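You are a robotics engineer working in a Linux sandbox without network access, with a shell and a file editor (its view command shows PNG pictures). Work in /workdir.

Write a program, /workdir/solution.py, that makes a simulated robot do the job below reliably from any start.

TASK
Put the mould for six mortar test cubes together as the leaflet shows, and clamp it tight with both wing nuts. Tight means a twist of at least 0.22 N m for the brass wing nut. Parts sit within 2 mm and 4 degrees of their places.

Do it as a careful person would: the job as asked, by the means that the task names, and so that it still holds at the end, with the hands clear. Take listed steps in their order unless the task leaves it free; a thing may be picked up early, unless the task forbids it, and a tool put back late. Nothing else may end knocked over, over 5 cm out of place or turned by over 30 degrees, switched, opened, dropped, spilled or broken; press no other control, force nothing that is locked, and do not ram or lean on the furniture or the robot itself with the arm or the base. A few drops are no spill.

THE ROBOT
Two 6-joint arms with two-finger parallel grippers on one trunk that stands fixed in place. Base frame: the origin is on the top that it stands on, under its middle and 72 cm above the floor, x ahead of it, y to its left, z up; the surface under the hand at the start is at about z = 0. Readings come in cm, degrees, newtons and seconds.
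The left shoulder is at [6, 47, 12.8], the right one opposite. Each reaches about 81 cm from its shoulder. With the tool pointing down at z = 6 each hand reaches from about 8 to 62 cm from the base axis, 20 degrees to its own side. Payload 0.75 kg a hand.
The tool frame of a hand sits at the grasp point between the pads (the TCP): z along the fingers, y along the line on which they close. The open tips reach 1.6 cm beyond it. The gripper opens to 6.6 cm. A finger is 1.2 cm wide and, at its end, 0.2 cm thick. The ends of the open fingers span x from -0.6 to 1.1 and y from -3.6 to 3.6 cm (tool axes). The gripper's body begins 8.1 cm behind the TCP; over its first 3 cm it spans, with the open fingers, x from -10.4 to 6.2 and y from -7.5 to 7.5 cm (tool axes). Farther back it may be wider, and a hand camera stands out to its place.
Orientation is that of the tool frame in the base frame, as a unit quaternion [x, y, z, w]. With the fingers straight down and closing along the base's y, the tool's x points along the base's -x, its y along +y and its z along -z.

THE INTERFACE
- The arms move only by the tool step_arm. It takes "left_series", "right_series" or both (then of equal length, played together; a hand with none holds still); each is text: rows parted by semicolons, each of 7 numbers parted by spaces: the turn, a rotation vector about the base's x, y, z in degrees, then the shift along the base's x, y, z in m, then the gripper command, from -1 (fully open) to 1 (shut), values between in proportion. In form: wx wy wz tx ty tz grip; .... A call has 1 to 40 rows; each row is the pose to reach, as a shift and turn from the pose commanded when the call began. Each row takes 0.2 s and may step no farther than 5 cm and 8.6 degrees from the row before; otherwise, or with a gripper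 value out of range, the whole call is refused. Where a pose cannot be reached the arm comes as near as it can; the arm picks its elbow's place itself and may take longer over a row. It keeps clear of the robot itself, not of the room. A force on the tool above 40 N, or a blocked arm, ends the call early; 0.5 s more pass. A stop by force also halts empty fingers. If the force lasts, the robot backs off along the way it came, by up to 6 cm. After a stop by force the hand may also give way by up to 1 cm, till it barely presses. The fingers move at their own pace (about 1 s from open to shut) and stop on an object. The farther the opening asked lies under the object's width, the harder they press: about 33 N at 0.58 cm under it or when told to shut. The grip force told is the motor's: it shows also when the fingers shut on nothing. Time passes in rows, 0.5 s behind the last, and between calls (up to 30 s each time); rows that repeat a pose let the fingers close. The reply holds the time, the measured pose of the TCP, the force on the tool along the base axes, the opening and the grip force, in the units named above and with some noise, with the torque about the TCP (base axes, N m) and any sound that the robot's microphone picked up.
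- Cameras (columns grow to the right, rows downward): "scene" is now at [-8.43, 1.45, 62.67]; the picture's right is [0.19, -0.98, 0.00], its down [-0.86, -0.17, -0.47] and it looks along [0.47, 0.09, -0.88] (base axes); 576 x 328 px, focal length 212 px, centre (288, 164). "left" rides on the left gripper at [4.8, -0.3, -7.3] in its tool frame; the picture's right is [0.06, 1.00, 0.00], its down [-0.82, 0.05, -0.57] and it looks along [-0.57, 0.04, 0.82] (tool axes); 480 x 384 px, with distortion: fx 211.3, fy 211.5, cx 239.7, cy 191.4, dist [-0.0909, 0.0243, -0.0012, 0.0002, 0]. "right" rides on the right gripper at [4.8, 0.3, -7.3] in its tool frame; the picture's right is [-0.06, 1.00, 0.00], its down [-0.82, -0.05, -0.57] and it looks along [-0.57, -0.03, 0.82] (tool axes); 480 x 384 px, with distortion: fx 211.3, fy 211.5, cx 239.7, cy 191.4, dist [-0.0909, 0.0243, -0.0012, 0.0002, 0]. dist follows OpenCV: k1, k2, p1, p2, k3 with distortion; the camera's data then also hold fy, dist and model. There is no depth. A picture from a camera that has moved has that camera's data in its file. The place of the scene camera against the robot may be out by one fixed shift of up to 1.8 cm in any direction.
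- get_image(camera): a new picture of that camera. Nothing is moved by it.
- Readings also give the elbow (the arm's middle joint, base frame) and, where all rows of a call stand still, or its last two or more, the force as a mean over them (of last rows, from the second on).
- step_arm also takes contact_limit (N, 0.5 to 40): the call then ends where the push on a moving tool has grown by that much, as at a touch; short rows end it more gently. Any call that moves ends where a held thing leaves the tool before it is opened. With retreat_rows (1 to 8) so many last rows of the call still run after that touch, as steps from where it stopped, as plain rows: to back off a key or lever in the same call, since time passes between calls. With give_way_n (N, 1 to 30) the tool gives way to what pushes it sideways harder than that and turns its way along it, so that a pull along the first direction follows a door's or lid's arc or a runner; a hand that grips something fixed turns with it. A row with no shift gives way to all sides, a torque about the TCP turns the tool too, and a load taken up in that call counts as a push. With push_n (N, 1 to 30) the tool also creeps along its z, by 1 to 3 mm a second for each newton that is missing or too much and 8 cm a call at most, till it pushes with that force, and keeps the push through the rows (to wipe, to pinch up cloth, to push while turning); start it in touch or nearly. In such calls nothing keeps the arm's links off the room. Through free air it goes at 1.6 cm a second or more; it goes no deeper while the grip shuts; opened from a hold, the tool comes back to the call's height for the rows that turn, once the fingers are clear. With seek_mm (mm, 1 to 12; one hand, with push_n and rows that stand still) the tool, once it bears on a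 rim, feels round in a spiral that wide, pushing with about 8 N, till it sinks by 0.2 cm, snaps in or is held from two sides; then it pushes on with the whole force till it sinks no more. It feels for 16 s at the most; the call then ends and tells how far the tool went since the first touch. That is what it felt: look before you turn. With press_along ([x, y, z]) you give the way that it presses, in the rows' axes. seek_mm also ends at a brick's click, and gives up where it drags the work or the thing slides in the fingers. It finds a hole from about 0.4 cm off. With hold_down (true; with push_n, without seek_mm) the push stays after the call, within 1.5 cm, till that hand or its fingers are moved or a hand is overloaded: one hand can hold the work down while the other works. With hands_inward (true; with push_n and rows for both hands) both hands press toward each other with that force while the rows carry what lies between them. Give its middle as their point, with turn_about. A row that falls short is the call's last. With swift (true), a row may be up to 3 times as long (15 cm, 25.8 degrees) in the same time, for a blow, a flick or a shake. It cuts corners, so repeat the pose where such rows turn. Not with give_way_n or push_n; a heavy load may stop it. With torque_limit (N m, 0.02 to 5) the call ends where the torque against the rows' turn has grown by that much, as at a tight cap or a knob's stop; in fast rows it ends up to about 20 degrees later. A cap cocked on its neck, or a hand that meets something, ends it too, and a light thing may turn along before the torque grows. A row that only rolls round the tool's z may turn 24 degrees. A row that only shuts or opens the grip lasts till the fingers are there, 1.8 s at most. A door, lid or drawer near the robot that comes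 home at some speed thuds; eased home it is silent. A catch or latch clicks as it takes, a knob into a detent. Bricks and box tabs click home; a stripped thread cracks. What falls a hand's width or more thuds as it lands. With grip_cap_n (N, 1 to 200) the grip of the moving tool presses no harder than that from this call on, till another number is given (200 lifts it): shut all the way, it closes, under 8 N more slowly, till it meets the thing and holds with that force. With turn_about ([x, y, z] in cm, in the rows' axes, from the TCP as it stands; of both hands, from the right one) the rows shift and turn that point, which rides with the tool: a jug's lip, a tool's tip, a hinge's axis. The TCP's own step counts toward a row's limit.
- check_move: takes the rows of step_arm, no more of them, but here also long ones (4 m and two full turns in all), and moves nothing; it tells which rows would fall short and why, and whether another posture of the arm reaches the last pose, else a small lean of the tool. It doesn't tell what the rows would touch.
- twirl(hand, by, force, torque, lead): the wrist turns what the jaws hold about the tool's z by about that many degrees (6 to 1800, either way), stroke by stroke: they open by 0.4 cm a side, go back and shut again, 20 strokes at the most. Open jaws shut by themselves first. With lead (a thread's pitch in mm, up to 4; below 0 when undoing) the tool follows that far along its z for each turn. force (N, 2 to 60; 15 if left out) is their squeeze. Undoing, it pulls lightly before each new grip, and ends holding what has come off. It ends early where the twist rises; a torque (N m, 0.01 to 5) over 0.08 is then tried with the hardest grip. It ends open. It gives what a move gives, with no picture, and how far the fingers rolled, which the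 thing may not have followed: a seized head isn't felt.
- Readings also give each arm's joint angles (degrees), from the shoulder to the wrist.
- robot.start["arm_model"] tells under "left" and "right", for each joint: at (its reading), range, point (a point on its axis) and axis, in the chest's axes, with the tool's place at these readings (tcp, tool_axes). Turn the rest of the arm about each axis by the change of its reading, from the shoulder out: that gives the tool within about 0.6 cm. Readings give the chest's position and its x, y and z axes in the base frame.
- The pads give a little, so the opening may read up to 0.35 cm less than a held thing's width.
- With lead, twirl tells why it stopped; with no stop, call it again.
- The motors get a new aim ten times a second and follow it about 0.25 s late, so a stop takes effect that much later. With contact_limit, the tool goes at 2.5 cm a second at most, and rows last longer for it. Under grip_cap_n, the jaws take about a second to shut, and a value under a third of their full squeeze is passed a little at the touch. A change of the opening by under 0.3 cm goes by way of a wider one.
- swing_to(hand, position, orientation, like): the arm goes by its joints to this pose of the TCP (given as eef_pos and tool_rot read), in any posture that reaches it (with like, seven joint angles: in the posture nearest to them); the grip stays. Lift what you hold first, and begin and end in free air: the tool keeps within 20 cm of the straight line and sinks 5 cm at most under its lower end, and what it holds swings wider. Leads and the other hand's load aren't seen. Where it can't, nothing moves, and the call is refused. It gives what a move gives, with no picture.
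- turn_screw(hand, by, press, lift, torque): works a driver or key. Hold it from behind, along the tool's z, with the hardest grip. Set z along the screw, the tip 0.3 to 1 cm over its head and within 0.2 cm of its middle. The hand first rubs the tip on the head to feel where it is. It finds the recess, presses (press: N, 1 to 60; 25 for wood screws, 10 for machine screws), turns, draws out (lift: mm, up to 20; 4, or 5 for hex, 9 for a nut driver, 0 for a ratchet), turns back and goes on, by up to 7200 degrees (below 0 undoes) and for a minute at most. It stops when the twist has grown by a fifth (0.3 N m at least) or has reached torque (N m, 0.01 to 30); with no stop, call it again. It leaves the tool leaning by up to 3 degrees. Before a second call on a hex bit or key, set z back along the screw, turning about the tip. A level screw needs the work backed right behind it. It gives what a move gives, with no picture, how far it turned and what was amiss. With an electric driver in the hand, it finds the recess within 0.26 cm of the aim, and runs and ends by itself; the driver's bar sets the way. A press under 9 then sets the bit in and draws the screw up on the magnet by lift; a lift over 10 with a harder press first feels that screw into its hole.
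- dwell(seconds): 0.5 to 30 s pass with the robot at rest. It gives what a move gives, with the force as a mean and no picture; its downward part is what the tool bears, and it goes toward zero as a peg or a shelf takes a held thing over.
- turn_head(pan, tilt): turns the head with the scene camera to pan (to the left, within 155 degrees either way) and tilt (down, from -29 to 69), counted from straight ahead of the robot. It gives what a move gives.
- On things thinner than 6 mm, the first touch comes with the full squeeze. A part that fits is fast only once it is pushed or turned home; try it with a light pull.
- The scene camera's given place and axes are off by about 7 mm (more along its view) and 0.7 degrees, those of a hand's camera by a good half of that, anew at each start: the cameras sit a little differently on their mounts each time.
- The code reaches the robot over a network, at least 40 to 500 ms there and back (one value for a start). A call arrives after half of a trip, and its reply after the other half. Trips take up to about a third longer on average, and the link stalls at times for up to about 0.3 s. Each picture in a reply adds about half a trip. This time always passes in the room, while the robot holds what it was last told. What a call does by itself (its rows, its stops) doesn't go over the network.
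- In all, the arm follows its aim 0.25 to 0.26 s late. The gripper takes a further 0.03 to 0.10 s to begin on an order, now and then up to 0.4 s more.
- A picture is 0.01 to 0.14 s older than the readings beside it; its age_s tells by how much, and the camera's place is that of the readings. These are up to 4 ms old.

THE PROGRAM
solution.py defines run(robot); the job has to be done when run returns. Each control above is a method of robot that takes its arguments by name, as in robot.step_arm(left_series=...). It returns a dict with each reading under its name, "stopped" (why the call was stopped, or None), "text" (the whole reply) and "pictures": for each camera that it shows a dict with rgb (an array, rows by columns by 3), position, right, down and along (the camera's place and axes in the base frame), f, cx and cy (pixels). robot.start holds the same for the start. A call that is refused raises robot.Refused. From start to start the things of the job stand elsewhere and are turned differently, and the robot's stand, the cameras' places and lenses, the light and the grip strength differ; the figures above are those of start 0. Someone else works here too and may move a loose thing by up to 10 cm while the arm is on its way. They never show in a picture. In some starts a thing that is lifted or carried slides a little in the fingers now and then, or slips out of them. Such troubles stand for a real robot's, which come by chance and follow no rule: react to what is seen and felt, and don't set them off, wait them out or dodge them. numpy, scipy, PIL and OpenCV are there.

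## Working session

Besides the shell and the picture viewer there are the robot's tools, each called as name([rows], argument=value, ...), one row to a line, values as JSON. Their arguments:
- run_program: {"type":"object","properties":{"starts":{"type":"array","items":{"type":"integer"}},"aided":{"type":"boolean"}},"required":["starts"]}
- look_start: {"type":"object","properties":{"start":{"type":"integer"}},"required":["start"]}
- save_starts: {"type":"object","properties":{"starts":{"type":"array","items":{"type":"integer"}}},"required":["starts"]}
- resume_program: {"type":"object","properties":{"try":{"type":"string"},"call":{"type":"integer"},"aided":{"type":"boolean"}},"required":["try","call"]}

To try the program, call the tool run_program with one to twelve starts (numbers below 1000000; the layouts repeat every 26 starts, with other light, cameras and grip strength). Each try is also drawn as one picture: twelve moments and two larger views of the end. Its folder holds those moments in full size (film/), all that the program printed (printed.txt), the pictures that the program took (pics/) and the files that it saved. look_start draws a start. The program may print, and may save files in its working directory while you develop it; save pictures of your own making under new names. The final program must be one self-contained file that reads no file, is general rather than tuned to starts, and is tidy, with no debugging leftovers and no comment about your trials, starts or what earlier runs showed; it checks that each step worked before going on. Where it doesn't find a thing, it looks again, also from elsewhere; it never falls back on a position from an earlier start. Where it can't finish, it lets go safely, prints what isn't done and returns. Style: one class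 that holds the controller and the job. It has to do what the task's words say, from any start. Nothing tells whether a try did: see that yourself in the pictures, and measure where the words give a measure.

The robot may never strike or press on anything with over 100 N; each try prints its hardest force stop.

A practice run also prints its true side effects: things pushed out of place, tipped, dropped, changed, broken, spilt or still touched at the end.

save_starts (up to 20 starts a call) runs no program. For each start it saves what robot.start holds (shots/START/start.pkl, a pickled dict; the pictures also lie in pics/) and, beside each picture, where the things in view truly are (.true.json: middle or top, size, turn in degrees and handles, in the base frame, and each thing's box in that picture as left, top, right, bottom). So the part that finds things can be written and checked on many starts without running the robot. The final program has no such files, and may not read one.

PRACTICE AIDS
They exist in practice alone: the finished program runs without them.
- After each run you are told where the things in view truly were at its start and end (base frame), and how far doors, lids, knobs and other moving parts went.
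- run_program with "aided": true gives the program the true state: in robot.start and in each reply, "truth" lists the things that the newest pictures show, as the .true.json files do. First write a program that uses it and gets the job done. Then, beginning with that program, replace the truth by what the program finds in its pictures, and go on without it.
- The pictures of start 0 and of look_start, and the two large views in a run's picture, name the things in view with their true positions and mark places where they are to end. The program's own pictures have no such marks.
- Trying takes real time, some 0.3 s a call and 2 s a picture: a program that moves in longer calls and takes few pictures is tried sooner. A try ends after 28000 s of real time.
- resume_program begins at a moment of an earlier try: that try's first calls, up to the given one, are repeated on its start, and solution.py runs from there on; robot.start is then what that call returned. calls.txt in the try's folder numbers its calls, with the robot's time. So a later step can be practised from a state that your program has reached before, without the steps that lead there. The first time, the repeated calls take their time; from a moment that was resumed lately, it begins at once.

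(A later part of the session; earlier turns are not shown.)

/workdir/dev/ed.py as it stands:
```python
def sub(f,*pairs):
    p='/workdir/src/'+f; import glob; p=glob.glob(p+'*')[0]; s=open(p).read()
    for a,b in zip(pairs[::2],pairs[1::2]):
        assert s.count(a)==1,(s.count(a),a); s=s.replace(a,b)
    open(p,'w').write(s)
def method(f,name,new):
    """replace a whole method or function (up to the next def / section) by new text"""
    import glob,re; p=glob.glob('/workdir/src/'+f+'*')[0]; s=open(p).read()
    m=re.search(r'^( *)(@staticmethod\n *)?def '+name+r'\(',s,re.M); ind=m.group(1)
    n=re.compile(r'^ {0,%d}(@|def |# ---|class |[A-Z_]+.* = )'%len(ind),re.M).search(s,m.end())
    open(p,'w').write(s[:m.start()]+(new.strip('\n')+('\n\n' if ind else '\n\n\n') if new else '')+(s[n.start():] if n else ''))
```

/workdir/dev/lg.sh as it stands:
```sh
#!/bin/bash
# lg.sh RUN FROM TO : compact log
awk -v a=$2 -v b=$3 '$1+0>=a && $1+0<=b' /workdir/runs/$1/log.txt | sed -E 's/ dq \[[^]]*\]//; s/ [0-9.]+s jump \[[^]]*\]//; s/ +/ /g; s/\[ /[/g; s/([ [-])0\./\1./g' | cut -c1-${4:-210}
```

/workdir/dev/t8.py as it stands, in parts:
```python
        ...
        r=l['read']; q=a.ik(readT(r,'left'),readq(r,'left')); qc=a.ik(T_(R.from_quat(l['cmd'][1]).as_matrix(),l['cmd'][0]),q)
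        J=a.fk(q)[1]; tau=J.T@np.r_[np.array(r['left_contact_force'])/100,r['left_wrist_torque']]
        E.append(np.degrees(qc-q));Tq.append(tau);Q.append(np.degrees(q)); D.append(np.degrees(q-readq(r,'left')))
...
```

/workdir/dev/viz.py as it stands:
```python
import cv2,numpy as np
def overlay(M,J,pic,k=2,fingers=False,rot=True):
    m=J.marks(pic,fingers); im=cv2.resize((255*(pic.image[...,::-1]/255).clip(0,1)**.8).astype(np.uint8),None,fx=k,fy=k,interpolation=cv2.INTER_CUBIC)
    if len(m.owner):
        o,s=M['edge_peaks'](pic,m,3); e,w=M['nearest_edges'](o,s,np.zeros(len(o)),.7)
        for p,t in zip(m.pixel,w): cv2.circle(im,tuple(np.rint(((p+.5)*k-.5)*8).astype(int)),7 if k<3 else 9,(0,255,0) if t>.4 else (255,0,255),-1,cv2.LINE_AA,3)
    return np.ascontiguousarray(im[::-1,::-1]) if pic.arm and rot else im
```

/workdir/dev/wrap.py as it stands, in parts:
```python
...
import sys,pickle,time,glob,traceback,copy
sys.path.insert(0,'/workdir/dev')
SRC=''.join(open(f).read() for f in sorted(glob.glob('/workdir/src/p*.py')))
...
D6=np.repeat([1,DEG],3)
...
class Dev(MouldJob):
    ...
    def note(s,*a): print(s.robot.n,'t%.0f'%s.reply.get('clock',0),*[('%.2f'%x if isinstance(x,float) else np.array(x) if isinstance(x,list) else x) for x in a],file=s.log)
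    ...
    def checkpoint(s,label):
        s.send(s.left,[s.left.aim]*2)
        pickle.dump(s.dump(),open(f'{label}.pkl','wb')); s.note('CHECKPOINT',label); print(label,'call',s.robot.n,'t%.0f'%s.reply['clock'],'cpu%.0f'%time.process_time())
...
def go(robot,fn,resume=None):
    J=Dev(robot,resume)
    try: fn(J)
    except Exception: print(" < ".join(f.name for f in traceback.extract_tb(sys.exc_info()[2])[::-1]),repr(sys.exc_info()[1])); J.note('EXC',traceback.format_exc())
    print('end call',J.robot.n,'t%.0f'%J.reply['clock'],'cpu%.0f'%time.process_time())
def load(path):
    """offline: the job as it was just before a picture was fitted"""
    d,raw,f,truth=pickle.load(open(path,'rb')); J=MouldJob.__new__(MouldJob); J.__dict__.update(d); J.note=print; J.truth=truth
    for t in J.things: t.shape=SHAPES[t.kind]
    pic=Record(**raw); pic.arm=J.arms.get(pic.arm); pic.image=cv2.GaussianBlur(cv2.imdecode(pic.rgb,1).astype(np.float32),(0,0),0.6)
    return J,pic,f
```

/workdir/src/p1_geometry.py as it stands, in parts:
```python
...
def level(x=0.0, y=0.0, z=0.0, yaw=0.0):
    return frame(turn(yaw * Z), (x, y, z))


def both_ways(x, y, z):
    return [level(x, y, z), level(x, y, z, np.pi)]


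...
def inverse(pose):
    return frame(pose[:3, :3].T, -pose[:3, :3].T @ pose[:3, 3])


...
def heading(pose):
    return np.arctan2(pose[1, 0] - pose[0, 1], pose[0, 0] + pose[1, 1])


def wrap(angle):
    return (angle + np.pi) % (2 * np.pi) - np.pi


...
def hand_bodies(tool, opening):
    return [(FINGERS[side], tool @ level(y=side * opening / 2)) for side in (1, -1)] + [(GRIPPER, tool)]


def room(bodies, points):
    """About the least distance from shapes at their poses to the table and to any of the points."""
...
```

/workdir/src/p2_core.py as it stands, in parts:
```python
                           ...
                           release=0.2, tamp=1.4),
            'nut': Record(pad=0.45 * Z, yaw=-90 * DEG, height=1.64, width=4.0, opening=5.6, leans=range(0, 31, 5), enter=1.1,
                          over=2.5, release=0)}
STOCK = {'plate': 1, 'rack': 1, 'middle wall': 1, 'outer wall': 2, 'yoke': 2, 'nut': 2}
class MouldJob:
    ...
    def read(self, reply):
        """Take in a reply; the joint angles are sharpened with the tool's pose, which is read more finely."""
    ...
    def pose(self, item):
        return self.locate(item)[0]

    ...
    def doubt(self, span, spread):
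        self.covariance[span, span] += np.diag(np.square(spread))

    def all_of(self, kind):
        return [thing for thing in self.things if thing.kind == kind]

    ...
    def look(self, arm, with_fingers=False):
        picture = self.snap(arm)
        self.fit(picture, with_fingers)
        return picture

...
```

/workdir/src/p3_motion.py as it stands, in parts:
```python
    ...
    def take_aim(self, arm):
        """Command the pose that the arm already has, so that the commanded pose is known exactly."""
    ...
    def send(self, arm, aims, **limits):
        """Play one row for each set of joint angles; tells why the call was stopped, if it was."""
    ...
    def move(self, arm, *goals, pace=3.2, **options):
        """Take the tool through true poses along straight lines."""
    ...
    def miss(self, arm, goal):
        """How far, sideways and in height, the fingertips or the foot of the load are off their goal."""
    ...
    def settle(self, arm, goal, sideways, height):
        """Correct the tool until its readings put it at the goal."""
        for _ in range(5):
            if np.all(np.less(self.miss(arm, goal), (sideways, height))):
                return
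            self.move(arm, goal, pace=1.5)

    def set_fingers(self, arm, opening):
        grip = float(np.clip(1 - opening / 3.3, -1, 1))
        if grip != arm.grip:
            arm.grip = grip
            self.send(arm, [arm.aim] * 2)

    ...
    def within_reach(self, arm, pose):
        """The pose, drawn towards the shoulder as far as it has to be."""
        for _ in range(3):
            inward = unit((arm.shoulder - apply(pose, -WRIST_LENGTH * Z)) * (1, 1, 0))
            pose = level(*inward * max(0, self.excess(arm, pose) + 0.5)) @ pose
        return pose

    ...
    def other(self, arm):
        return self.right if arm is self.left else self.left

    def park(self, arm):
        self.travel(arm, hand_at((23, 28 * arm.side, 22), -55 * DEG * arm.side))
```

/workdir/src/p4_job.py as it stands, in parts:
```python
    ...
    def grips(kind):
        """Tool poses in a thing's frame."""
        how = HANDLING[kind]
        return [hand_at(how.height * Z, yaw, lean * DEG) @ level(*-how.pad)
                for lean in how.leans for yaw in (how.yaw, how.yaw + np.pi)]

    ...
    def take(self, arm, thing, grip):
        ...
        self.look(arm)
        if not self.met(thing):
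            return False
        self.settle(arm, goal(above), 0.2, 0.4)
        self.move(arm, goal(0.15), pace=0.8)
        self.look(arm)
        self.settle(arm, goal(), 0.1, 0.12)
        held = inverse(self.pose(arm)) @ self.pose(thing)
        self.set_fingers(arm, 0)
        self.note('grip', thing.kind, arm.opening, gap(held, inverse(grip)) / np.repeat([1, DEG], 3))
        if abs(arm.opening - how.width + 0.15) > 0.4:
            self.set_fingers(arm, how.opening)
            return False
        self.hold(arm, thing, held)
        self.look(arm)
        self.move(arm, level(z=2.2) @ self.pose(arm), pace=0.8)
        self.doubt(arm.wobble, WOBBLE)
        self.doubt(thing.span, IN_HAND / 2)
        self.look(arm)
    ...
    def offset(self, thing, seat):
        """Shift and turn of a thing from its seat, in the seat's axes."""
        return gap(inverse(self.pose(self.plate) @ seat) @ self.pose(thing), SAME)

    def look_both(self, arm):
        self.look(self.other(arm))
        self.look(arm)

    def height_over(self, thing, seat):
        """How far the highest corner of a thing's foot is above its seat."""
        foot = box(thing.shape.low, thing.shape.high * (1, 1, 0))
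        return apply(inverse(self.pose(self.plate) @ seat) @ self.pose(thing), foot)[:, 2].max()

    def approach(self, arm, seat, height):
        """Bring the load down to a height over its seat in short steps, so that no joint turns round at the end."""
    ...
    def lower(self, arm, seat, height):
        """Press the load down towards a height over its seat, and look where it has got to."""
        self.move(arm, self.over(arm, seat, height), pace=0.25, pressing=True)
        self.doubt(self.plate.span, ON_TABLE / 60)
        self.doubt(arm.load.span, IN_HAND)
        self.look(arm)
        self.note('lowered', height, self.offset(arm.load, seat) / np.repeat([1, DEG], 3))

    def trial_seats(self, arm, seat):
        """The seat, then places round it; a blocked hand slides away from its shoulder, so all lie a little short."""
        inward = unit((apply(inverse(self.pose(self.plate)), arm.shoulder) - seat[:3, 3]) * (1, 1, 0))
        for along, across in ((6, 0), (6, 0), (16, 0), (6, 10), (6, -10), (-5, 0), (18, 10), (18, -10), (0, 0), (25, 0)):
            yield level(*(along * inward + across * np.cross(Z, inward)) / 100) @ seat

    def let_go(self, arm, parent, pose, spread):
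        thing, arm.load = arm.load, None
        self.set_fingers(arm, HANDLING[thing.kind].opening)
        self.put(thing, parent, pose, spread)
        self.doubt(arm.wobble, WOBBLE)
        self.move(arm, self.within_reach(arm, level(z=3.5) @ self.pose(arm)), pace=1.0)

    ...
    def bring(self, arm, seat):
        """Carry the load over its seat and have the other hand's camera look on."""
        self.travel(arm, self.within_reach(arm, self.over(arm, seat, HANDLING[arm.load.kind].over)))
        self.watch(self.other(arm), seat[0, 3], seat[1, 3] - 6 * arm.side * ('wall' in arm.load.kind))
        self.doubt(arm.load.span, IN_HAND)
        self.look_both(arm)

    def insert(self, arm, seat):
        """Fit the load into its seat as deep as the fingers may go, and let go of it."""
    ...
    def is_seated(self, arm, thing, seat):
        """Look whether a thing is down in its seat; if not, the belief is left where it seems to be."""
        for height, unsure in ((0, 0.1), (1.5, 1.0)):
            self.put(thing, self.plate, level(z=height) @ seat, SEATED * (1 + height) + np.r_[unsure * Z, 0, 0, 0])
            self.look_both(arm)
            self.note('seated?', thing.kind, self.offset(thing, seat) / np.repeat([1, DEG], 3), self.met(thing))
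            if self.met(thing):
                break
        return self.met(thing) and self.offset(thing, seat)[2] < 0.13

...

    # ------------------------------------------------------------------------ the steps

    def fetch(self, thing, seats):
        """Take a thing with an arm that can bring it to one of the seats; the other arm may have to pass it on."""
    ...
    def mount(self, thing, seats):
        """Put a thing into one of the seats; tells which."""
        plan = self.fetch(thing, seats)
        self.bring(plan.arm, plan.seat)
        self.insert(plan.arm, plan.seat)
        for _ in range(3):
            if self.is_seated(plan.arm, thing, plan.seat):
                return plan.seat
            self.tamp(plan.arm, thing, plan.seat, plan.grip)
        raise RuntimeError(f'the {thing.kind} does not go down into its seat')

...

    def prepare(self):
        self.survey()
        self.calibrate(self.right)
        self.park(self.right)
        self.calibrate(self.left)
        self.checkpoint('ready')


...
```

```bash
cd /workdir; dev/lg.sh 017_start11 483 540 260
```

```text
483 t814 plan -9.00 .00 left [28.92 22.49 7.02] True
484 t818 mv l 14 at [17.78 27.78 7.60] err [-.12 -.18 .04 -.20 -.08 .53] F [1.20 -.30 7.40] 
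486 t820 see l pl0:8/63 ou11:8/17 ou12:7/29 yo14:8/77 nu15:8/64
487 t822 mv l 7 at [18.13 27.92 4.53] err [.17 .00 -.03 -.10 .02 .08] F [.70 .90 7.50] 
488 t822 see l pl0:7/63 ou12:8/28 yo14:8/61 nu15:8/78
489 t825 mv l 7 at [17.91 27.84 2.26] err [-.04 -.07 .04 -.09 -.05 -.09] F [2.10 .00 7.50] 
490 t825 see l pl0:7/66 mi10:5/13 ou11:8/20 ou12:8/23 yo14:9/15 nu15:8/87
491 t827 mv l 2 at [17.90 27.90 2.05] err [-.06 -.01 -.03 .05 .39 -.27] F [-1.80 -.20 5.20] 
492 t828 grip nut 3.86 [-.07 .02 -.03 .03 -.38 -.27]
493 t828 see l pl0:7/29 ou12:7/23 nu15:8/83 l-held [.02 -.00 -.05 -.56 .77 -.08]
494 t831 mv l 7 at [17.99 27.84 4.58] err [.09 -.08 .37 -.44 -.44 -.19] F [3.10 -2.70 -9.90] 
495 t831 see l pl0:7/31 ou12:8/22 yo14:8/37 nu15:8/82 l-held [.03 -.00 -.06 -.74 .57 -.20]
497 t842 mv l 41 at [28.84 22.59 11.27] err [-.07 .07 -.25 .23 .21 -.03] F [1.20 -.10 6.20] 
498 t843 mv r 2 at [25.68 2.90 12.98] err [.15 .12 -.03 -.02 -.14 -.14] F [-.40 .30 -8.40] 
499 t843 see r pl0:8/66 pa2:9/33 pa3:8/14 pa4:9/12 pa6:9/66 pa7:2/30 pa8:9/14 pa9:9/12 mi10:7/108 ou11:8/72 ou12:8/105 yo13:9/223 yo14:9/91 nu15:9/23 l-held [.00 .01 .00 -.08 -.38 .11]
500 t843 see l pl0:8/75 pa2:8/12 pa3:9/22 pa4:9/25 pa6:9/12 pa7:4/22 pa8:9/19 mi10:7/77 ou11:7/37 ou12:7/64 yo13:8/102 yo14:7/175 nu15:8/81 l-held [-.03 .01 .04 -.25 .83 -.16]
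501 t846 mv l 2 at [28.83 22.50 12.01] err [-.07 -.09 .19 -.22 -.15 -.04] F [2.30 -.60 -7.60] 
502 t846 see r pl0:8/64 pa2:9/33 pa3:8/14 pa4:9/12 pa6:8/66 pa7:2/30 pa8:9/14 pa9:9/12 mi10:7/109 ou11:8/71 ou12:8/106 yo13:9/220 yo14:9/91 nu15:8/23 l-held [-.04 .01 .05 -.14 .76 -.06]
503 t846 see l pl0:8/75 pa2:9/12 pa3:9/14 pa6:8/12 pa7:0/13 mi10:7/68 ou11:6/37 ou12:8/65 yo13:8/97 yo14:7/187 nu15:8/81 l-held [-.04 .01 .04 -.40 .72 -.17]
504 t849 mv l 7 at [29.01 22.59 11.12] err [.11 .00 -.10 .19 .23 .03] F [-.10 -1.30 5.70] 
505 t850 mv l 2 at [28.89 22.58 11.07] err [-.01 -.01 .20 -.07 -.27 .06] F [10.20 -11.10 -.80] 
506 t852 mv l 6 at [28.90 22.70 10.36] err [.00 .11 -.26 .23 .41 .01] F [-2.50 .50 3.80] 
507 t853 mv l 2 at [28.96 22.62 10.65] err [.07 .03 .13 -.14 -.32 .00] F [6.30 -5.00 -3.80] 
507 t853 offset [.08 .02 1.53 -.15 -.32 .01]
507 t853 TRUTH [([28.8, 22.6, 9.7], -178.0), ([20.4, 33.9, 1.2], -108.0)]
508 t854 CHECKPOINT overstud
509 t856 mv l 7 P at [28.90 22.56 10.05] err [.00 -.04 -.07 -.01 -.18 .05] F [2.30 -.80 5.50] 
510 t856 see l pl0:8/79 pa2:8/13 pa3:9/14 pa4:8/26 pa6:8/13 pa7:0/14 pa8:8/20 mi10:7/81 ou11:6/42 ou12:8/67 yo13:8/105 yo14:8/182 nu15:8/81 l-held [.00 -.00 -.00 -1.07 -.57 -.36]
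510 t856 lowered 1.00 [.01 .04 .95 -1.16 -.80 .18]
511 t856 see r pl0:8/61 pa2:8/29 pa3:8/16 pa4:9/12 pa6:9/66 pa7:1/31 pa8:9/14 pa9:9/12 mi10:7/113 ou11:8/72 ou12:8/112 yo13:9/208 yo14:9/92 nu15:9/23 l-held [-.03 .00 .06 -.70 -.30 -.16]
511 t856 off [-.00 .01 .88 -.91 -.45 -.01] TRUTH [([28.7, 22.5, 9.0], -178.0), ([20.4, 33.9, 1.2], -108.0)]
512 t859 mv l 2 P at [28.90 22.58 9.90] err [-.01 .01 .06 -.25 -.24 .05] F [-7.30 11.00 2.20] 
513 t859 see l pl0:8/79 pa2:8/13 pa3:9/15 pa4:8/26 pa6:8/13 pa7:0/14 pa8:8/21 mi10:7/85 ou11:6/43 ou12:8/69 yo13:8/106 yo14:8/181 nu15:8/82 l-held [-.02 -.00 .02 -.07 .37 -.59]
513 t859 lowered .70 [.03 .05 .78 .56 .31 .45]
514 t859 see r pl0:8/61 pa2:9/28 pa3:8/16 pa4:9/12 pa6:9/66 pa7:1/31 pa8:9/14 pa9:9/12 mi10:7/113 ou11:8/72 ou12:8/112 yo13:9/207 yo14:9/92 nu15:9/22 l-held [-.05 .00 .07 .23 .59 -.40]
514 t859 off [.02 .03 .73 .77 .61 .26] TRUTH [([28.7, 22.5, 8.9], -178.0), ([20.4, 33.9, 1.2], -108.0)]
515 t862 mv l 6 P at [28.89 22.58 9.90] err [.01 -.02 .35 -.19 .08 .10] F [9.90 -8.70 3.80] 
516 t862 see l pl0:8/80 pa2:8/13 pa3:9/15 pa4:8/26 pa6:9/12 pa7:0/14 pa8:8/21 mi10:7/81 ou11:6/42 ou12:8/71 yo13:8/105 yo14:8/183 nu15:8/82 l-held [-.02 .00 .00 .22 1.32 -.57]
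516 t862 lowered .40 [.03 .06 .79 .64 -.00 .23]
517 t862 see r pl0:8/61 pa2:9/27 pa3:8/16 pa4:9/12 pa6:9/65 pa7:1/31 pa8:9/14 pa9:9/12 mi10:7/112 ou11:8/72 ou12:8/109 yo13:9/205 yo14:9/91 nu15:9/22 l-held [-.05 .01 .05 .66 1.60 -.28]
517 t862 off [.03 .04 .73 .91 .43 -.05] TRUTH [([28.7, 22.5, 8.9], -178.0), ([20.4, 33.9, 1.2], -108.0)]
520 t865 see r pl0:8/62 pa2:9/27 pa3:8/16 pa4:9/12 pa6:9/65 pa7:1/31 pa8:9/14 pa9:9/12 mi10:7/112 ou11:8/72 ou12:8/110 yo13:9/204 yo14:9/90 nu15:9/23 l-held [-.10 .02 .09 1.60 1.22 .51]
521 t865 see l pl0:8/80 pa2:8/13 pa3:9/14 pa4:8/28 pa8:8/12 mi10:7/81 ou11:7/30 ou12:7/94 yo13:8/86 yo14:8/187 nu15:5/81 l-held [-.13 .04 .06 .54 5.48 3.96]
521 t865 roll stopped in row 3 (left hand): the torque grew by the amount asked; the commanded pose is now the measured one [48.07 .53 115.26 -2.19 63.59 -30.64] [-.14 -.16 -.01] [.20 -.70 -3.20] off [.06 -.03 .72 4.40 .23 3.33] TRUTH [([28.7, 22.5, 8.9], 177.
524 t869 see r pl0:9/60 pa2:9/27 pa3:8/16 pa4:9/12 pa6:9/65 pa7:2/31 pa8:9/14 pa9:9/12 mi10:7/113 ou11:8/72 ou12:8/108 yo13:9/208 yo14:9/89 nu15:5/20 l-held [-.25 .05 .23 3.97 7.91 6.31]
525 t869 see l pl0:8/66 pa9:6/58 ou11:7/70 ou12:8/55 yo14:8/144 nu15:5/26 l-held [-.12 .13 .38 3.91 7.30 6.63]
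525 t869 roll stopped in row 5 (left hand): the held thing left the tool; the commanded pose is now the measured one [48.19 .54 115.08 -2.27 63.56 -3.99] [-.11 -.14 -.06] [.20 .20 -2.90] off [.12 -.06 .50 4.62 5.17 27.05] TRUTH [([28.7, 22.5, 8.9], 156.0), ([2
527 t872 see r pl0:8/60 pa2:9/27 pa3:8/16 pa4:9/12 pa6:9/65 pa7:1/31 pa8:9/14 pa9:9/12 mi10:7/113 ou11:8/72 ou12:8/107 yo13:9/209 yo14:9/88 nu15:5/13 l-held [-.15 .12 .51 2.47 9.60 4.70]
528 t872 see l pl0:8/42 pa7:1/40 pa8:7/104 pa9:5/104 mi10:7/83 ou11:7/97 ou12:8/14 yo14:8/79 nu15:4/28 l-held [-.14 .11 .56 2.39 9.89 4.73]
528 t872 roll None [48.12 .46 115.15 -2.20 63.55 40.90] [.24 .11 -.09] [6.10 -6.80 1.30] off [.03 -.01 .33 4.90 7.91 73.78] TRUTH [([28.7, 22.5, 8.9], -164.0), ([20.4, 33.9, 1.2], -108.0)]
530 t875 see r pl0:8/59 pa2:8/27 pa3:8/16 pa4:9/12 pa6:9/65 pa7:2/31 pa8:9/14 mi10:7/113 ou11:8/72 ou12:8/107 yo13:9/209 yo14:9/88 l-held [-.14 .11 .56 2.39 9.88 4.73]
531 t875 see l pa3:7/13 pa4:9/88 pa8:7/22 pa9:5/72 mi10:8/136 ou11:6/19 ou12:9/93 yo14:7/115 nu15:5/23 nu16:8/54 l-held [-.15 -.01 .52 4.11 5.50 4.52]
531 t875 roll None [48.20 .44 115.21 -2.29 63.49 86.14] [.12 .06 -.05] [3.10 -1.00 1.50] off [.23 -.10 .36 -3.06 7.60 119.08] TRUTH [([28.7, 22.5, 8.9], -120.0), ([20.4, 33.9, 1.2], -108.0)]
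```

View /workdir/runs/017_start11/film.png

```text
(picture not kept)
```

```bash
cd /workdir; cat > solution.py <<'EOF'
import sys; sys.path.insert(0,'/workdir/dev')
from wrap import *
def tr(J):
    return [(t['centre'],t.get('yaw')) for t in (J.robot.truth or []) if 'nut' in t['name'] and t['centre'][2]>5]
def roll(J,arm,angle,step,**k):
    way=np.sign(arm.axes[5]@arm.home_tool[:3,2])
    n=int(np.ceil(abs(angle)/step)); aims=[arm.aim+np.eye(6)[5]*way*angle*(i+1)/n for i in range(n)]
    q=arm.joints[5]; st=J.send(arm,aims+aims[-1:],**k)
    J.note('roll',angle/DEG,'got',way*(arm.joints[5]-q)/DEG,st and st[:70],arm.joints/DEG,J.reply['left_wrist_torque'],J.reply['left_contact_force'],arm.opening)
    return st
def job(J):
    nut=J.all_of('nut')[0]
    plan=J.fetch(nut,[level(0,STUD_Y,7.0,a*DEG) for a in (90,270)])
    arm,seat=plan.arm,plan.seat
    J.bring(arm,seat)
    J.approach(arm,seat,1.4)
    J.lower(arm,seat,0.5); J.look(J.other(arm)); J.note('off',J.offset(nut,seat)/D6,'TRUTH',str(tr(J)))
    for k in range(22):
        tool=J.pose(arm); held=inverse(tool)@J.pose(nut)
        st=roll(J,arm,np.pi,8*DEG,torque_limit=0.25)
        local=inverse(J.pose(J.plate))@J.pose(arm)@held
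        arm.load=None
        J.set_fingers(arm,5.6)
        J.put(nut,J.plate,level(0,STUD_Y,local[2,3],heading(local)),np.array([.02,.02,.1,.005,.005,5*DEG]))
        J.look_both(arm); J.note('off',J.offset(nut,seat)/D6,'TRUTH',str(tr(J)))
        if st: break
        roll(J,arm,-np.pi,20*DEG)
        J.look(arm)
        goal=J.pose(nut)@level(yaw=np.pi)@plan.grip
        nut.rest=nut.rest@level(yaw=np.pi)
        J.note('miss',J.miss(arm,goal))
        J.settle(arm,goal,0.12,0.2)
        J.set_fingers(arm,0)
    J.checkpoint('stop')
def run(robot): go(robot,job,resume='/workdir/runs/016_start11/yokes.pkl')
EOF
```

```text
(no output)
```

resume_program(try="016_start11", call=483, aided=true)

```text
start 11: the program ran to its end; ended at 1038 s after 128 calls; force stops 0; side effects: none; picture: runs/018_start11/film.png
truly, at the start (base frame, cm): mould base middle [29.1, 11.7, 4.1], turned -88.0 degrees; outer mould wall middle [27.5, 39.5, 2.5], turned -96.0 degrees; outer mould wall middle [32.7, 39.4, 2.5], turned -92.0 degrees; middle mould wall middle [50.6, 34.8, 2.5], turned -96.0 degrees; mould partition middle [24.2, -8.7, 2.9], turned -90.0 degrees; mould partition middle [24.2, -12.9, 2.9], turned -90.0 degrees; mould partition middle [24.2, -17.1, 2.9], turned -90.0 degrees; mould partition middle [24.2, -21.3, 2.9], turned -90.0 degrees; mould partition middle [32.8, -8.7, 2.9], turned -90.0 degrees; mould partition middle [32.8, -12.9, 2.9], turned -90.0 degrees; mould partition middle [32.8, -17.1, 2.9], turned -90.0 degrees; mould partition middle [32.8, -21.3, 2.9], turned -90.0 degrees; mould yoke middle [23.4, -28.0, 0.9], turned -85.0 degrees; mould yoke middle [27.2, -37.0, 0.9], turned -94.0 degrees; brass wing nut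 middle [17.8, 28.1, 1.2], turned -91.0 degrees; brass wing nut middle [20.4, 33.9, 1.2], turned -108.0 degrees
truly, at the end (base frame, cm): mould base middle [29.1, 11.7, 4.1], turned -88.0 degrees; outer mould wall middle [35.3, 12.0, 3.5], turned 92.0 degrees; outer mould wall middle [22.9, 11.5, 3.5], turned -88.0 degrees; middle mould wall middle [29.1, 11.8, 3.5], turned -88.0 degrees; mould partition middle [31.8, 20.2, 3.5], turned -88.0 degrees; mould partition middle [32.1, 14.6, 3.5], turned -88.0 degrees; mould partition middle [32.3, 9.0, 3.5], turned -88.0 degrees; mould partition middle [32.5, 3.4, 3.5], turned -88.0 degrees; mould partition middle [25.7, 20.0, 3.5], turned -87.0 degrees; mould partition middle [25.9, 14.4, 3.5], turned -88.0 degrees; mould partition middle [26.3, 10.1, 6.3], turned -175.0 degrees; mould partition middle [26.3, 3.2, 3.5], turned -88.0 degrees; mould yoke middle [28.7, 22.5, 6.1], turned 92.0 degrees; mould yoke middle [29.4, 0.9, 6.1], turned -88.0 degrees; brass wing nut middle [28.7, 22.5, 8.1], turned -116.0 degrees; brass wing nut middle [20.4, 33.9, 1.2], turned -108.0 degrees
stop call 611 t1038 cpu32
end call 611 t1038 cpu32
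```

```bash
cd /workdir; dev/lg.sh 018_start11 500 640 230 | grep -v ' see ' | grep -v 'roll -180' | sed -E 's/np.float64//g'
```

```text
502 t842 mv l 7 at [28.76 22.42 11.01] err [-.08 -.04 -.24 .09 .30 .12] F [.10 -.60 5.50] 
503 t843 mv l 2 at [28.85 22.47 10.86] err [.01 .01 -.03 .13 -.01 .03] F [5.30 -5.20 2.80] 
504 t844 mv l 2 at [28.82 22.43 10.57] err [-.03 -.02 -.07 -.01 .08 .09] F [-.60 -.20 5.40] 
504 t844 offset [-.02 .03 1.43 .08 .01 .09]
505 t847 mv l 8 P at [28.85 22.41 10.00] err [.00 -.05 .36 -.15 .08 .03] F [-.10 -4.20 17.50] 
506 t847 lowered .50 [-.02 .03 .85 .38 -.21 .05]
507 t847 off [-.02 .03 .85 .38 -.21 .05] TRUTH [([28.7, 22.5, 8.9], -88.0)]
508 t855 roll 180.00 got 179.58 None [47.68 .71 115.14 -1.63 63.40 -128.20] [-.03 .13 .11] [-.20 -.60 7.80] 3.87
511 t857 off [-.01 -.02 .72 .18 -.08 -179.33] TRUTH [([28.7, 22.5, 8.8], 93.0)]
513 t861 miss ((0.2041008722403468), (0.358506191734433))
514 t863 mv l 2 at [28.87 22.40 9.70] err [-.05 -.04 -.13 -.06 -.04 -.36] F [-6.70 7.40 -1.50] 
516 t870 roll 180.00 got 179.71 None [47.89 1.68 114.37 -1.91 64.49 -127.51] [.08 -.04 .03] [1.30 -1.00 -.70] 3.74
519 t871 off [-.01 -.02 .66 .20 -.15 -178.96] TRUTH [([28.7, 22.5, 8.8], -87.0)]
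521 t875 miss ((0.07647018581190246), (0.14878846301793303))
523 t883 roll 180.00 got 179.63 None [47.98 1.96 114.17 -1.99 64.81 -127.20] [.09 .02 .04] [-.60 1.40 .20] 3.73
526 t884 off [-.02 -.02 .61 .13 -.12 -178.76] TRUTH [([28.7, 22.5, 8.7], 93.0)]
528 t888 miss ((0.11708655730707204), (0.16542195150829553))
530 t896 roll 180.00 got 179.72 None [48.01 2.10 114.19 -1.99 64.90 -127.40] [.30 .22 .03] [1.50 -3.10 1.40] 3.72
533 t898 off [-.02 -.03 .54 .12 -.15 -178.65] TRUTH [([28.7, 22.5, 8.7], -87.0)]
535 t902 miss ((0.07997215939060973), (0.2307789116364365))
536 t904 mv l 2 at [28.99 22.46 9.94] err [.06 .01 .30 -.14 -.23 .07] F [8.50 -8.70 -1.40] 
537 t905 mv l 2 at [28.93 22.47 9.51] err [-.00 .01 -.13 .14 .18 -.00] F [.40 .90 5.00] 
539 t912 roll 180.00 got 179.69 None [47.81 1.84 114.64 -1.80 64.05 -126.61] [.21 .07 .02] [.90 -1.50 3.30] 3.74
542 t914 off [-.01 -.02 .48 .12 -.10 -178.44] TRUTH [([28.7, 22.5, 8.6], 93.0)]
544 t918 miss ((0.0719365049871945), (0.22976150329671263))
545 t920 mv l 2 at [29.00 22.45 9.92] err [.08 -.00 .35 -.19 -.20 .03] F [5.30 -4.40 -4.00] 
546 t921 mv l 2 at [28.97 22.37 9.39] err [.04 -.08 -.18 -.01 -.04 .05] F [1.90 .40 6.40] 
548 t930 roll 180.00 got 179.31 None [47.89 2.03 114.88 -1.81 63.69 -125.82] [.18 .25 .14] [3.00 -3.30 3.50] 3.66
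551 t931 off [-.01 -.02 .41 .22 -.13 -177.83] TRUTH [([28.7, 22.5, 8.5], -86.0)]
553 t935 miss ((0.1476327920780805), (0.4112790744498316))
554 t937 mv l 2 at [28.87 22.60 9.43] err [-.05 .15 -.07 .12 .05 .14] F [.80 -.30 -9.20] 
555 t938 mv l 2 at [28.90 22.50 9.41] err [-.02 .05 -.09 .05 .19 .19] F [-8.20 9.20 -2.90] 
557 t945 roll 180.00 got 179.20 None [47.88 2.10 114.52 -1.98 64.09 -125.48] [-.36 -.36 .04] [-2.90 6.40 -2.40] 3.71
560 t947 off [-.01 -.02 .35 .24 -.02 -177.16] TRUTH [([28.7, 22.5, 8.5], 95.0)]
562 t952 miss ((0.17267239051938926), (0.18854194781253764))
563 t954 mv l 2 at [28.91 22.37 9.49] err [-.02 -.08 .06 -.11 -.02 -.17] F [9.70 -10.10 -.50] 
565 t960 roll 180.00 got 179.21 None [47.89 1.43 114.98 -1.91 63.60 -124.68] [.25 .31 .09] [7.80 -7.10 -.50] 3.90
568 t962 off [-.00 -.02 .30 .10 .01 -176.79] TRUTH [([28.7, 22.5, 8.4], -85.0)]
570 t966 miss ((0.09588150560094601), (0.15268423677542753))
572 t974 roll 180.00 got 179.77 None [47.88 1.26 115.11 -1.90 63.44 -124.90] [-.11 .15 .15] [4.70 -2.40 -3.80] 3.86
575 t976 off [-.01 -.01 .21 .02 -.15 -176.74] TRUTH [([28.7, 22.5, 8.3], 95.0)]
577 t980 miss ((0.12454531561149665), (0.23532245800841523))
578 t982 mv l 2 at [28.93 22.46 9.50] err [-.00 .00 .19 -.29 -.33 -.05] F [-1.80 2.50 4.70] 
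579 t984 mv l 2 at [28.94 22.48 9.25] err [.01 .02 -.06 .03 -.06 -.04] F [-5.20 5.70 -.20] 
581 t990 roll 180.00 got 179.68 None [47.75 2.30 114.70 -1.71 63.82 -125.00] [-.27 -.37 .01] [-8.40 9.30 .60] 3.73
584 t993 off [-.01 -.02 .15 .25 -.07 -176.87] TRUTH [([28.7, 22.5, 8.3], -85.0)]
586 t997 miss ((0.10348114398346758), (0.18818697048102528))
588 t1004 roll 180.00 got 179.36 None [47.88 2.37 114.79 -1.48 64.01 -124.89] [-.24 -.18 .12] [-5.80 4.10 -2.80] 3.69
591 t1006 off [-.01 -.02 .09 .27 -.07 -176.73] TRUTH [([28.7, 22.5, 8.2], 95.0)]
593 t1011 miss ((0.0571217451863356), (0.22569946716254297))
594 t1013 mv l 2 at [28.79 22.53 9.25] err [-.13 .07 .06 .10 .09 -.12] F [10.00 -9.40 .20] 
595 t1014 mv l 2 at [28.95 22.40 9.11] err [.02 -.06 -.08 .12 .01 .17] F [-7.70 8.10 -1.20] 
597 t1021 roll 180.00 got 179.63 None [47.96 2.38 114.91 -1.76 63.64 -124.20] [-.26 -.37 .02] [-8.80 8.50 .40] 3.71
600 t1023 off [-.01 -.02 .02 .16 -.14 -176.27] TRUTH [([28.7, 22.5, 8.2], -84.0)]
602 t1027 miss ((0.1308810272150774), (0.19590451298244727))
603 t1029 mv l 2 at [29.03 22.34 9.11] err [.09 -.13 -.02 .02 -.02 -.21] F [8.60 -10.00 -2.20] 
604 t1030 mv l 2 at [28.98 22.45 9.15] err [.04 -.01 .03 -.16 -.08 .09] F [9.30 -10.20 -.10] 
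607 t1035 roll 180.00 got 32.48 stopped in row 5 (left hand): the torque grew by the amount asked; the [47.77 1.65 115.40 -1.55 62.92 23.00] [.02 -.15 .00] [-1.10 -.60 -.50] 3.88
610 t1036 off [.00 .01 .06 .14 -.10 -28.33] TRUTH [([28.7, 22.5, 8.1], -116.0)]
611 t1038 CHECKPOINT stop
```

```bash
cd /workdir
python3 - <<'EOF'
s=open('solution.py').read()
s=s.replace("""    J.checkpoint('stop')
""","""    def ramp_(n,step,top):
        q0,a0=arm.joints[5],arm.aim[5]
        for i in range(n):
            a=arm.aim-np.eye(6)[5]*step*DEG
            st=J.send(arm,[a]*4)
            J.note('ramp aim %.1f got %.1f'%((a0-arm.aim[5])/DEG,(q0-arm.joints[5])/DEG),J.reply['left_wrist_torque'],arm.opening,J.reply['left_grip_force'],st and st[:60])
            if st or abs(J.reply['left_wrist_torque'][2])>top: break
        J.take_aim(arm); J.set_fingers(arm,5.6); J.look(arm); J.note('TRUTH',str(tr(J)))
    J.set_fingers(arm,0); ramp_(25,1.0,0.6)
    J.doubt(nut.span,np.array([0,0,0,0,0,.2])); J.look(arm)
    J.move(arm,J.pose(nut)@level(yaw=np.pi/2)@plan.grip@level(x=-0.3)); J.look(arm)
    J.settle(arm,J.pose(nut)@level(yaw=np.pi/2)@plan.grip@level(x=-0.3),0.12,0.2)
    J.set_fingers(arm,0); J.look(arm); ramp_(60,1.5,1.6)
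""").replace("torque_limit=0.25","torque_limit=0.15")
open('solution.py','w').write(s)
EOF
```

```text
(no output)
```

resume_program(try="016_start11", call=483, aided=true)

```text
start 11: the program ran to its end; ended at 1202 s after 226 calls; force stops 0; side effects: none; picture: runs/019_start11/film.png
truly, at the start (base frame, cm): mould base middle [29.1, 11.7, 4.1], turned -88.0 degrees; outer mould wall middle [27.5, 39.5, 2.5], turned -96.0 degrees; outer mould wall middle [32.7, 39.4, 2.5], turned -92.0 degrees; middle mould wall middle [50.6, 34.8, 2.5], turned -96.0 degrees; mould partition middle [24.2, -8.7, 2.9], turned -90.0 degrees; mould partition middle [24.2, -12.9, 2.9], turned -90.0 degrees; mould partition middle [24.2, -17.1, 2.9], turned -90.0 degrees; mould partition middle [24.2, -21.3, 2.9], turned -90.0 degrees; mould partition middle [32.8, -8.7, 2.9], turned -90.0 degrees; mould partition middle [32.8, -12.9, 2.9], turned -90.0 degrees; mould partition middle [32.8, -17.1, 2.9], turned -90.0 degrees; mould partition middle [32.8, -21.3, 2.9], turned -90.0 degrees; mould yoke middle [23.4, -28.0, 0.9], turned -85.0 degrees; mould yoke middle [27.2, -37.0, 0.9], turned -94.0 degrees; brass wing nut middle [17.8, 28.1, 1.2], turned -91.0 degrees; brass wing nut middle [20.4, 33.9, 1.2], turned -108.0 degrees
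truly, at the end (base frame, cm): mould base middle [29.1, 11.7, 4.1], turned -88.0 degrees; outer mould wall middle [35.3, 12.0, 3.5], turned 92.0 degrees; outer mould wall middle [22.9, 11.5, 3.5], turned -88.0 degrees; middle mould wall middle [29.1, 11.8, 3.5], turned -88.0 degrees; mould partition middle [31.8, 20.2, 3.5], turned -88.0 degrees; mould partition middle [32.1, 14.7, 3.5], turned -88.0 degrees; mould partition middle [32.3, 9.0, 3.5], turned -88.0 degrees; mould partition middle [32.5, 3.4, 3.5], turned -88.0 degrees; mould partition middle [25.7, 20.0, 3.5], turned -87.0 degrees; mould partition middle [25.9, 14.4, 3.5], turned -88.0 degrees; mould partition middle [26.3, 10.1, 6.3], turned -180.0 degrees; mould partition middle [26.3, 3.2, 3.5], turned -88.0 degrees; mould yoke middle [28.7, 22.6, 6.1], turned 91.0 degrees; mould yoke middle [29.4, 0.9, 6.1], turned -88.0 degrees; brass wing nut middle [28.7, 22.5, 8.1], turned -170.0 degrees; brass wing nut middle [20.4, 33.9, 1.2], turned -108.0 degrees
end call 709 t1202 cpu36
```

```bash
cd /workdir; dev/lg.sh 019_start11 590 720 150 | grep -v ' see ' | grep -v 'roll -180' | sed -E 's/np.float64//g; s/ None//; s/ t[0-9]+ ramp aim//' | awk 'NR<45 || NR%3==0'
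```

```text
590 t1028 mv l 2 at [28.99 22.52 9.14] err [.07 .06 -.10 .31 .23 -.05] F [-8.00 8.10 .10] 
592 t1037 roll 180.00 got 179.41 [47.91 2.16 114.99 -1.40 63.72 -121.79] [.16 .27 .12] [-5.00 3.10 6.70] 3.74
595 t1039 off [-.01 -.02 .08 .12 -.18 -173.86] TRUTH [([28.7, 22.5, 8.2], 98.0)]
597 t1043 miss ((0.24087280099502015), (0.17968986470274384))
598 t1045 mv l 2 at [29.01 22.43 9.30] err [.08 -.03 .11 -.18 -.17 -.18] F [5.70 -4.20 -5.80] 
600 t1053 roll 180.00 got 179.88 [47.84 1.47 115.21 -1.57 63.35 -121.78] [.37 .22 .07] [5.30 -8.50 -.40] 3.89
603 t1055 off [-.02 -.01 -.03 -.06 -.33 -173.44] TRUTH [([28.7, 22.5, 8.2], -82.0)]
605 t1059 miss ((0.05769455856896866), (0.24752876558744052))
606 t1060 mv l 2 at [28.95 22.49 9.16] err [.03 .02 .05 -.16 -.06 .23] F [-5.70 4.50 .90] 
609 t1064 roll 180.00 got 25.74 stopped in row 4 (left hand): the torque grew by the amount asked; the [47.74 1.78 115.29 -1.57 63.01 32.76] [.06 -.03
612 t1066 off [-.01 .01 .04 .11 -.09 -19.70] TRUTH [([28.7, 22.5, 8.1], -108.0)]
614 1.0 got .3 [.34 -.13 .20] 3.86 32.80
615 2.0 got .9 [.39 .05 .32] 3.86 32.80
616 3.0 got 2.0 [.34 .07 .26] 3.86 32.90
617 4.0 got 2.6 [.26 .36 .36] 3.86 32.90
618 5.0 got 4.0 [.44 .05 .32] 3.86 32.90
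619 6.0 got 4.5 [.28 .36 .36] 3.86 33.10
620 7.0 got 5.9 [.41 .04 .31] 3.86 32.70
621 8.0 got 6.4 [.30 .38 .42] 3.86 32.70
622 9.0 got 7.5 [-.36 -.33 .36] 3.86 33.10
623 10.0 got 8.5 [.27 .42 .47] 3.86 33.00
624 11.0 got 9.2 [-.16 .22 .44] 3.86 33.40
625 12.0 got 10.8 [-.24 -.36 .39] 3.86 33.40
626 13.0 got 11.4 [-.12 .26 .47] 3.86 33.40
627 14.0 got 12.3 [-.41 .19 .37] 3.86 32.60
628 15.0 got 13.3 [.28 .10 .41] 3.86 33.20
629 16.0 got 14.4 [-.53 .10 .40] 3.86 33.50
630 17.0 got 15.1 [-.36 -.35 .45] 3.86 33.40
631 18.0 got 16.7 [.27 .01 .39] 3.86 32.90
632 19.0 got 18.0 [.20 -.06 .37] 3.86 33.10
633 20.0 got 18.6 [.27 .01 .37] 3.86 32.80
634 21.0 got 19.7 [.34 .00 .40] 3.86 33.20
635 22.0 got 20.2 [-.20 .19 .44] 3.86 33.10
636 23.0 got 21.8 [.49 .12 .34] 3.84 32.60
637 24.0 got 22.8 [.02 -.06 .36] 3.84 33.10
638 25.0 got 23.7 [-.05 -.09 .38] 3.84 32.80
641 t1105 TRUTH [([28.7, 22.5, 8.1], -123.0)]
643 t1112 mv l 20 at [29.09 22.73 9.03] err [.03 -.00 -.13 .17 .07 .25] F [-3.60 4.30 .90] 
647 1.5 got .5 [-.10 .02 .16] 1.46 33.20
648 3.0 got 2.1 [-.10 .07 .18] 1.46 33.40
649 4.5 got 3.6 [-.02 .06 .15] 1.46 33.50
650 6.0 got 5.3 [-.06 .08 .17] 1.46 32.60
651 7.5 got 6.9 [-.02 .10 .10] 1.47 33.00
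652 9.0 got 8.8 [-.14 -.27 .00] 1.46 32.90
653 10.5 got 9.8 [.02 .16 .11] 1.46 33.00
656 15.0 got 14.4 [-.29 -.19 .03] 1.40 33.30
659 19.5 got 18.7 [.07 .18 .04] 1.41 33.50
662 24.0 got 22.7 [-.09 .10 .23] 1.40 33.20
665 28.5 got 27.3 [.28 .34 .33] 1.42 33.00
668 33.0 got 31.6 [.22 .30 .35] 1.44 32.60
671 37.5 got 35.9 [-.53 -.20 .43] 1.48 33.30
674 42.0 got 39.6 [-.45 -.16 .61] 1.48 33.10
677 46.5 got 43.7 [-.27 -.29 .69] 1.48 32.80
680 51.0 got 47.9 [-.13 -.28 .72] 1.49 33.30
683 55.5 got 52.3 [-.02 -.14 .87] 1.49 33.20
686 60.0 got 56.4 [-.27 -.12 .77] 1.52 33.30
689 64.5 got 60.6 [-.07 .07 .93] 1.52 33.60
692 69.0 got 64.8 [-.09 -.40 1.06] 1.53 33.50
695 73.5 got 69.2 [.16 .02 1.03] 1.53 32.60
698 78.0 got 73.3 [.26 -.06 1.11] 1.49 32.70
701 82.5 got 78.0 [.11 -.49 1.19] 1.55 32.90
704 87.0 got 82.1 [.02 -.47 1.25] 1.56 33.30
709 t1202 TRUTH [([28.7, 22.5, 8.1], -170.0)]
```

```bash
cd /workdir; grep -c TEXT runs/019_start11/log.txt
for r in 016_start11 016_start4; do grep -A3 ' grip ' runs/$r/log.txt | grep -E 'grip|mv' | sed -E 's/ at .* F /  F /; s/\[[^]]*\]$/&/' | awk '/grip/{printf "%s: ",$4} /mv/{print $3,$NF}' | tr '\n' ';'; echo; done
cat > /tmp/e.py <<'EOF'
from ed import *
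sub('p2',"""height=1.64, width=4.0, opening=5.6, leans=range(0, 31, 5), enter=1.1,
                          over=2.5, release=0)}""","""height=1.7, width=4.0, opening=5.6,
                          leans=range(0, 31, 5), enter=1.3, over=3.0)}
NUT_FOOT, STROKE_END, TIGHT_NM = 7.0, 100 * DEG, 0.6
ON_STUD = np.array([0.02, 0.02, 0.1, 0.3 * DEG, 0.3 * DEG, 6 * DEG])""")
sub('p3',"""    def set_fingers(""","""    @staticmethod
    def rolled(arm):
        \"\"\"The last joint's angle, counted clockwise as seen from behind the tool.\"\"\"
        return arm.joints[5] * np.sign(arm.axes[5] @ arm.home_tool[:3, 2])

    def roll(self, arm, angle, pace, **limits):
        \"\"\"Turn the last joint alone, clockwise as seen from behind the tool.\"\"\"
        step = angle * np.sign(arm.axes[5] @ arm.home_tool[:3, 2]) * np.eye(6)[5]
        aims = list(np.linspace(arm.aim, arm.aim + step, int(abs(angle) / pace) + 2)[1:])
        return self.send(arm, aims + aims[-1:] * 2, **limits)

    def set_fingers(""")
method('p4','insert','''
    def enter(self, arm, seat):
        """Get the load started in its seat."""
        thing, how = arm.load, HANDLING[arm.load.kind]
        for trial in self.trial_seats(arm, seat):
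            self.approach(arm, trial, how.enter + 0.3)
            self.lower(arm, trial, how.enter - 0.9)
            if self.height_over(thing, seat) < how.enter - 0.3:
                return
            self.note('BLOCKED')
        raise RuntimeError(f'the {thing.kind} does not go in')

    def push_home(self, arm, seat):
        """Take the load as deep into its seat as the fingers may go, and let go of it."""
        how, obstacles = HANDLING[arm.load.kind], self.obstacles(arm.load)
        free = [height for height in np.arange(how.release, how.enter - 1.0, 0.1)
                if room(hand_bodies(self.over(arm, seat, height), how.opening), obstacles) > 0.1]
        self.lower(arm, seat, min(free, default=how.enter - 1.0))
        self.let_go(arm, self.plate, seat, SEATED)
''')
sub('p4',"""        self.insert(plan.arm, plan.seat)
""","""        self.enter(plan.arm, plan.seat)
        self.push_home(plan.arm, plan.seat)
""","seat)[2] < 0.13","seat)[2] < 0.1 + HANDLING[thing.kind].enter / 30",
"""    # ------------------------------------------------------------------------ the steps
""",'''    # ------------------------------------------------------------------------ the wing nuts

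    def unhand_nut(self, arm, nut, seat, held):
        """Open the fingers round a nut that is on its stud, and look how it stands."""
        local = inverse(self.pose(self.plate)) @ self.pose(arm) @ held
        arm.load = None
        self.set_fingers(arm, HANDLING['nut'].opening)
        for slip in (0, 20, 40, 65, 90, -20, -40, -65):
            self.put(nut, self.plate, level(*seat[:2, 3], local[2, 3], heading(local) + slip * DEG), ON_STUD)
            self.look(arm)
            self.note('nut', self.offset(nut, seat) / np.repeat([1, DEG], 3), self.met(nut))
            if self.met(nut):
                return
        raise RuntimeError('the wing nut is not on its stud')

    def grip_nut(self, arm, nut, grip):
        """Turn the open hand back to the start of a stroke and shut it on the nut; tells the nut's pose in it."""
        start = self.rolled(arm) + heading(self.pose(arm) @ DOWN) - heading(self.pose(nut) @ grip @ DOWN)
        self.roll(arm, STROKE_END - np.pi + wrap(2 * (start - STROKE_END)) / 2 - self.rolled(arm), 20 * DEG)
        self.look(arm)
        goals = [self.pose(nut) @ half @ grip for half in both_ways(0, 0, 0)]
        self.settle(arm, max(goals, key=lambda goal: goal[:3, 0] @ self.pose(arm)[:3, 0]), 0.15, 0.3)
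        held = inverse(self.pose(arm)) @ self.pose(nut)
        self.set_fingers(arm, 0)
        return held

    def tighten(self, arm, nut, seat):
        """Hold the hub, so that the fingers' edges bear on the wings, and turn till the twist is enough."""
        held = self.grip_nut(arm, nut, level(yaw=np.pi / 2) @ self.grips('nut')[0] @ level(x=-PAD[0]))
        twists = [0.0, 0.0]
        while len(twists) < 28 and min(twists[-2:]) < TIGHT_NM:
            if self.roll(arm, (4 if twists[-1] < TIGHT_NM else 0.5) * DEG, 4 * DEG):
                break
            twists.append(-np.dot(self.reply[arm.name + '_wrist_torque'], self.pose(arm)[:3, 2]))
        self.note('twists', twists, arm.opening)
        self.take_aim(arm)
        self.unhand_nut(arm, nut, seat, level(yaw=-20 * DEG) @ held)
        return min(twists[-2:]) >= TIGHT_NM

    def screw_down(self, arm, nut, seat):
        """Run the held nut down its stud by the tips of its wings, half a turn at a time, and tighten it."""
        held = inverse(self.pose(arm)) @ self.pose(nut)
        for _ in range(24):
            stopped = self.roll(arm, STROKE_END - self.rolled(arm), 8 * DEG, torque_limit=0.15)
            self.unhand_nut(arm, nut, seat, held)
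            if stopped and self.offset(nut, seat)[2] < 0.17 and self.tighten(arm, nut, seat):
                self.move(arm, self.within_reach(arm, level(z=4) @ self.pose(arm)), pace=1.0)
                return
            held = self.grip_nut(arm, nut, self.grips('nut')[0])
        raise RuntimeError('the wing nut does not get tight')

    # ------------------------------------------------------------------------ the steps
''',
"""    def prepare(self):""",'''    def fit_nuts(self):
        for y, nut in zip((-STUD_Y, STUD_Y), self.all_of('nut')):
            plan = self.fetch(nut, both_ways(0, y, NUT_FOOT))
            self.bring(plan.arm, plan.seat)
            self.enter(plan.arm, plan.seat)
            self.screw_down(plan.arm, nut, plan.seat)
            self.checkpoint(f'nut{y:.0f}')
        for arm in self.arms.values():
            self.park(arm)

    def prepare(self):''')
sub('p4',"""        self.set_fingers(arm, 0)
        return held
""","""        self.set_fingers(arm, 0)
        return held
""")
EOF
PYTHONPATH=dev python3 /tmp/e.py
cat > solution.py <<'EOF'
import sys; sys.path.insert(0,'/workdir/dev')
from wrap import *
def job(J):
    J.fit_nuts()
def run(robot): go(robot,job,resume='/workdir/runs/016_start11/yokes.pkl')
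EOF
```

```text
0
middle: mv -10.90];outer: mv -13.20];outer: mv -14.70];partition: mv -9.90];partition: mv -10.30];partition: mv -9.20];partition: mv -8.80];partition: mv -10.00];partition: mv -9.40];partition: mv -11.00];partition: mv -10.80];yoke: mv -13.00];yoke: mv -12.90];yoke: mv -12.40];
middle: mv -11.80];outer: mv -14.00];outer: mv -15.00];partition: mv -11.20];partition: mv -13.40];partition: mv -10.30];partition: mv -10.40];partition: mv -10.50];partition: mv -11.70];partition: mv -11.00];partition: mv -9.10];yoke: mv -13.20];yoke: mv -13.60];yoke: mv -12.00];
```

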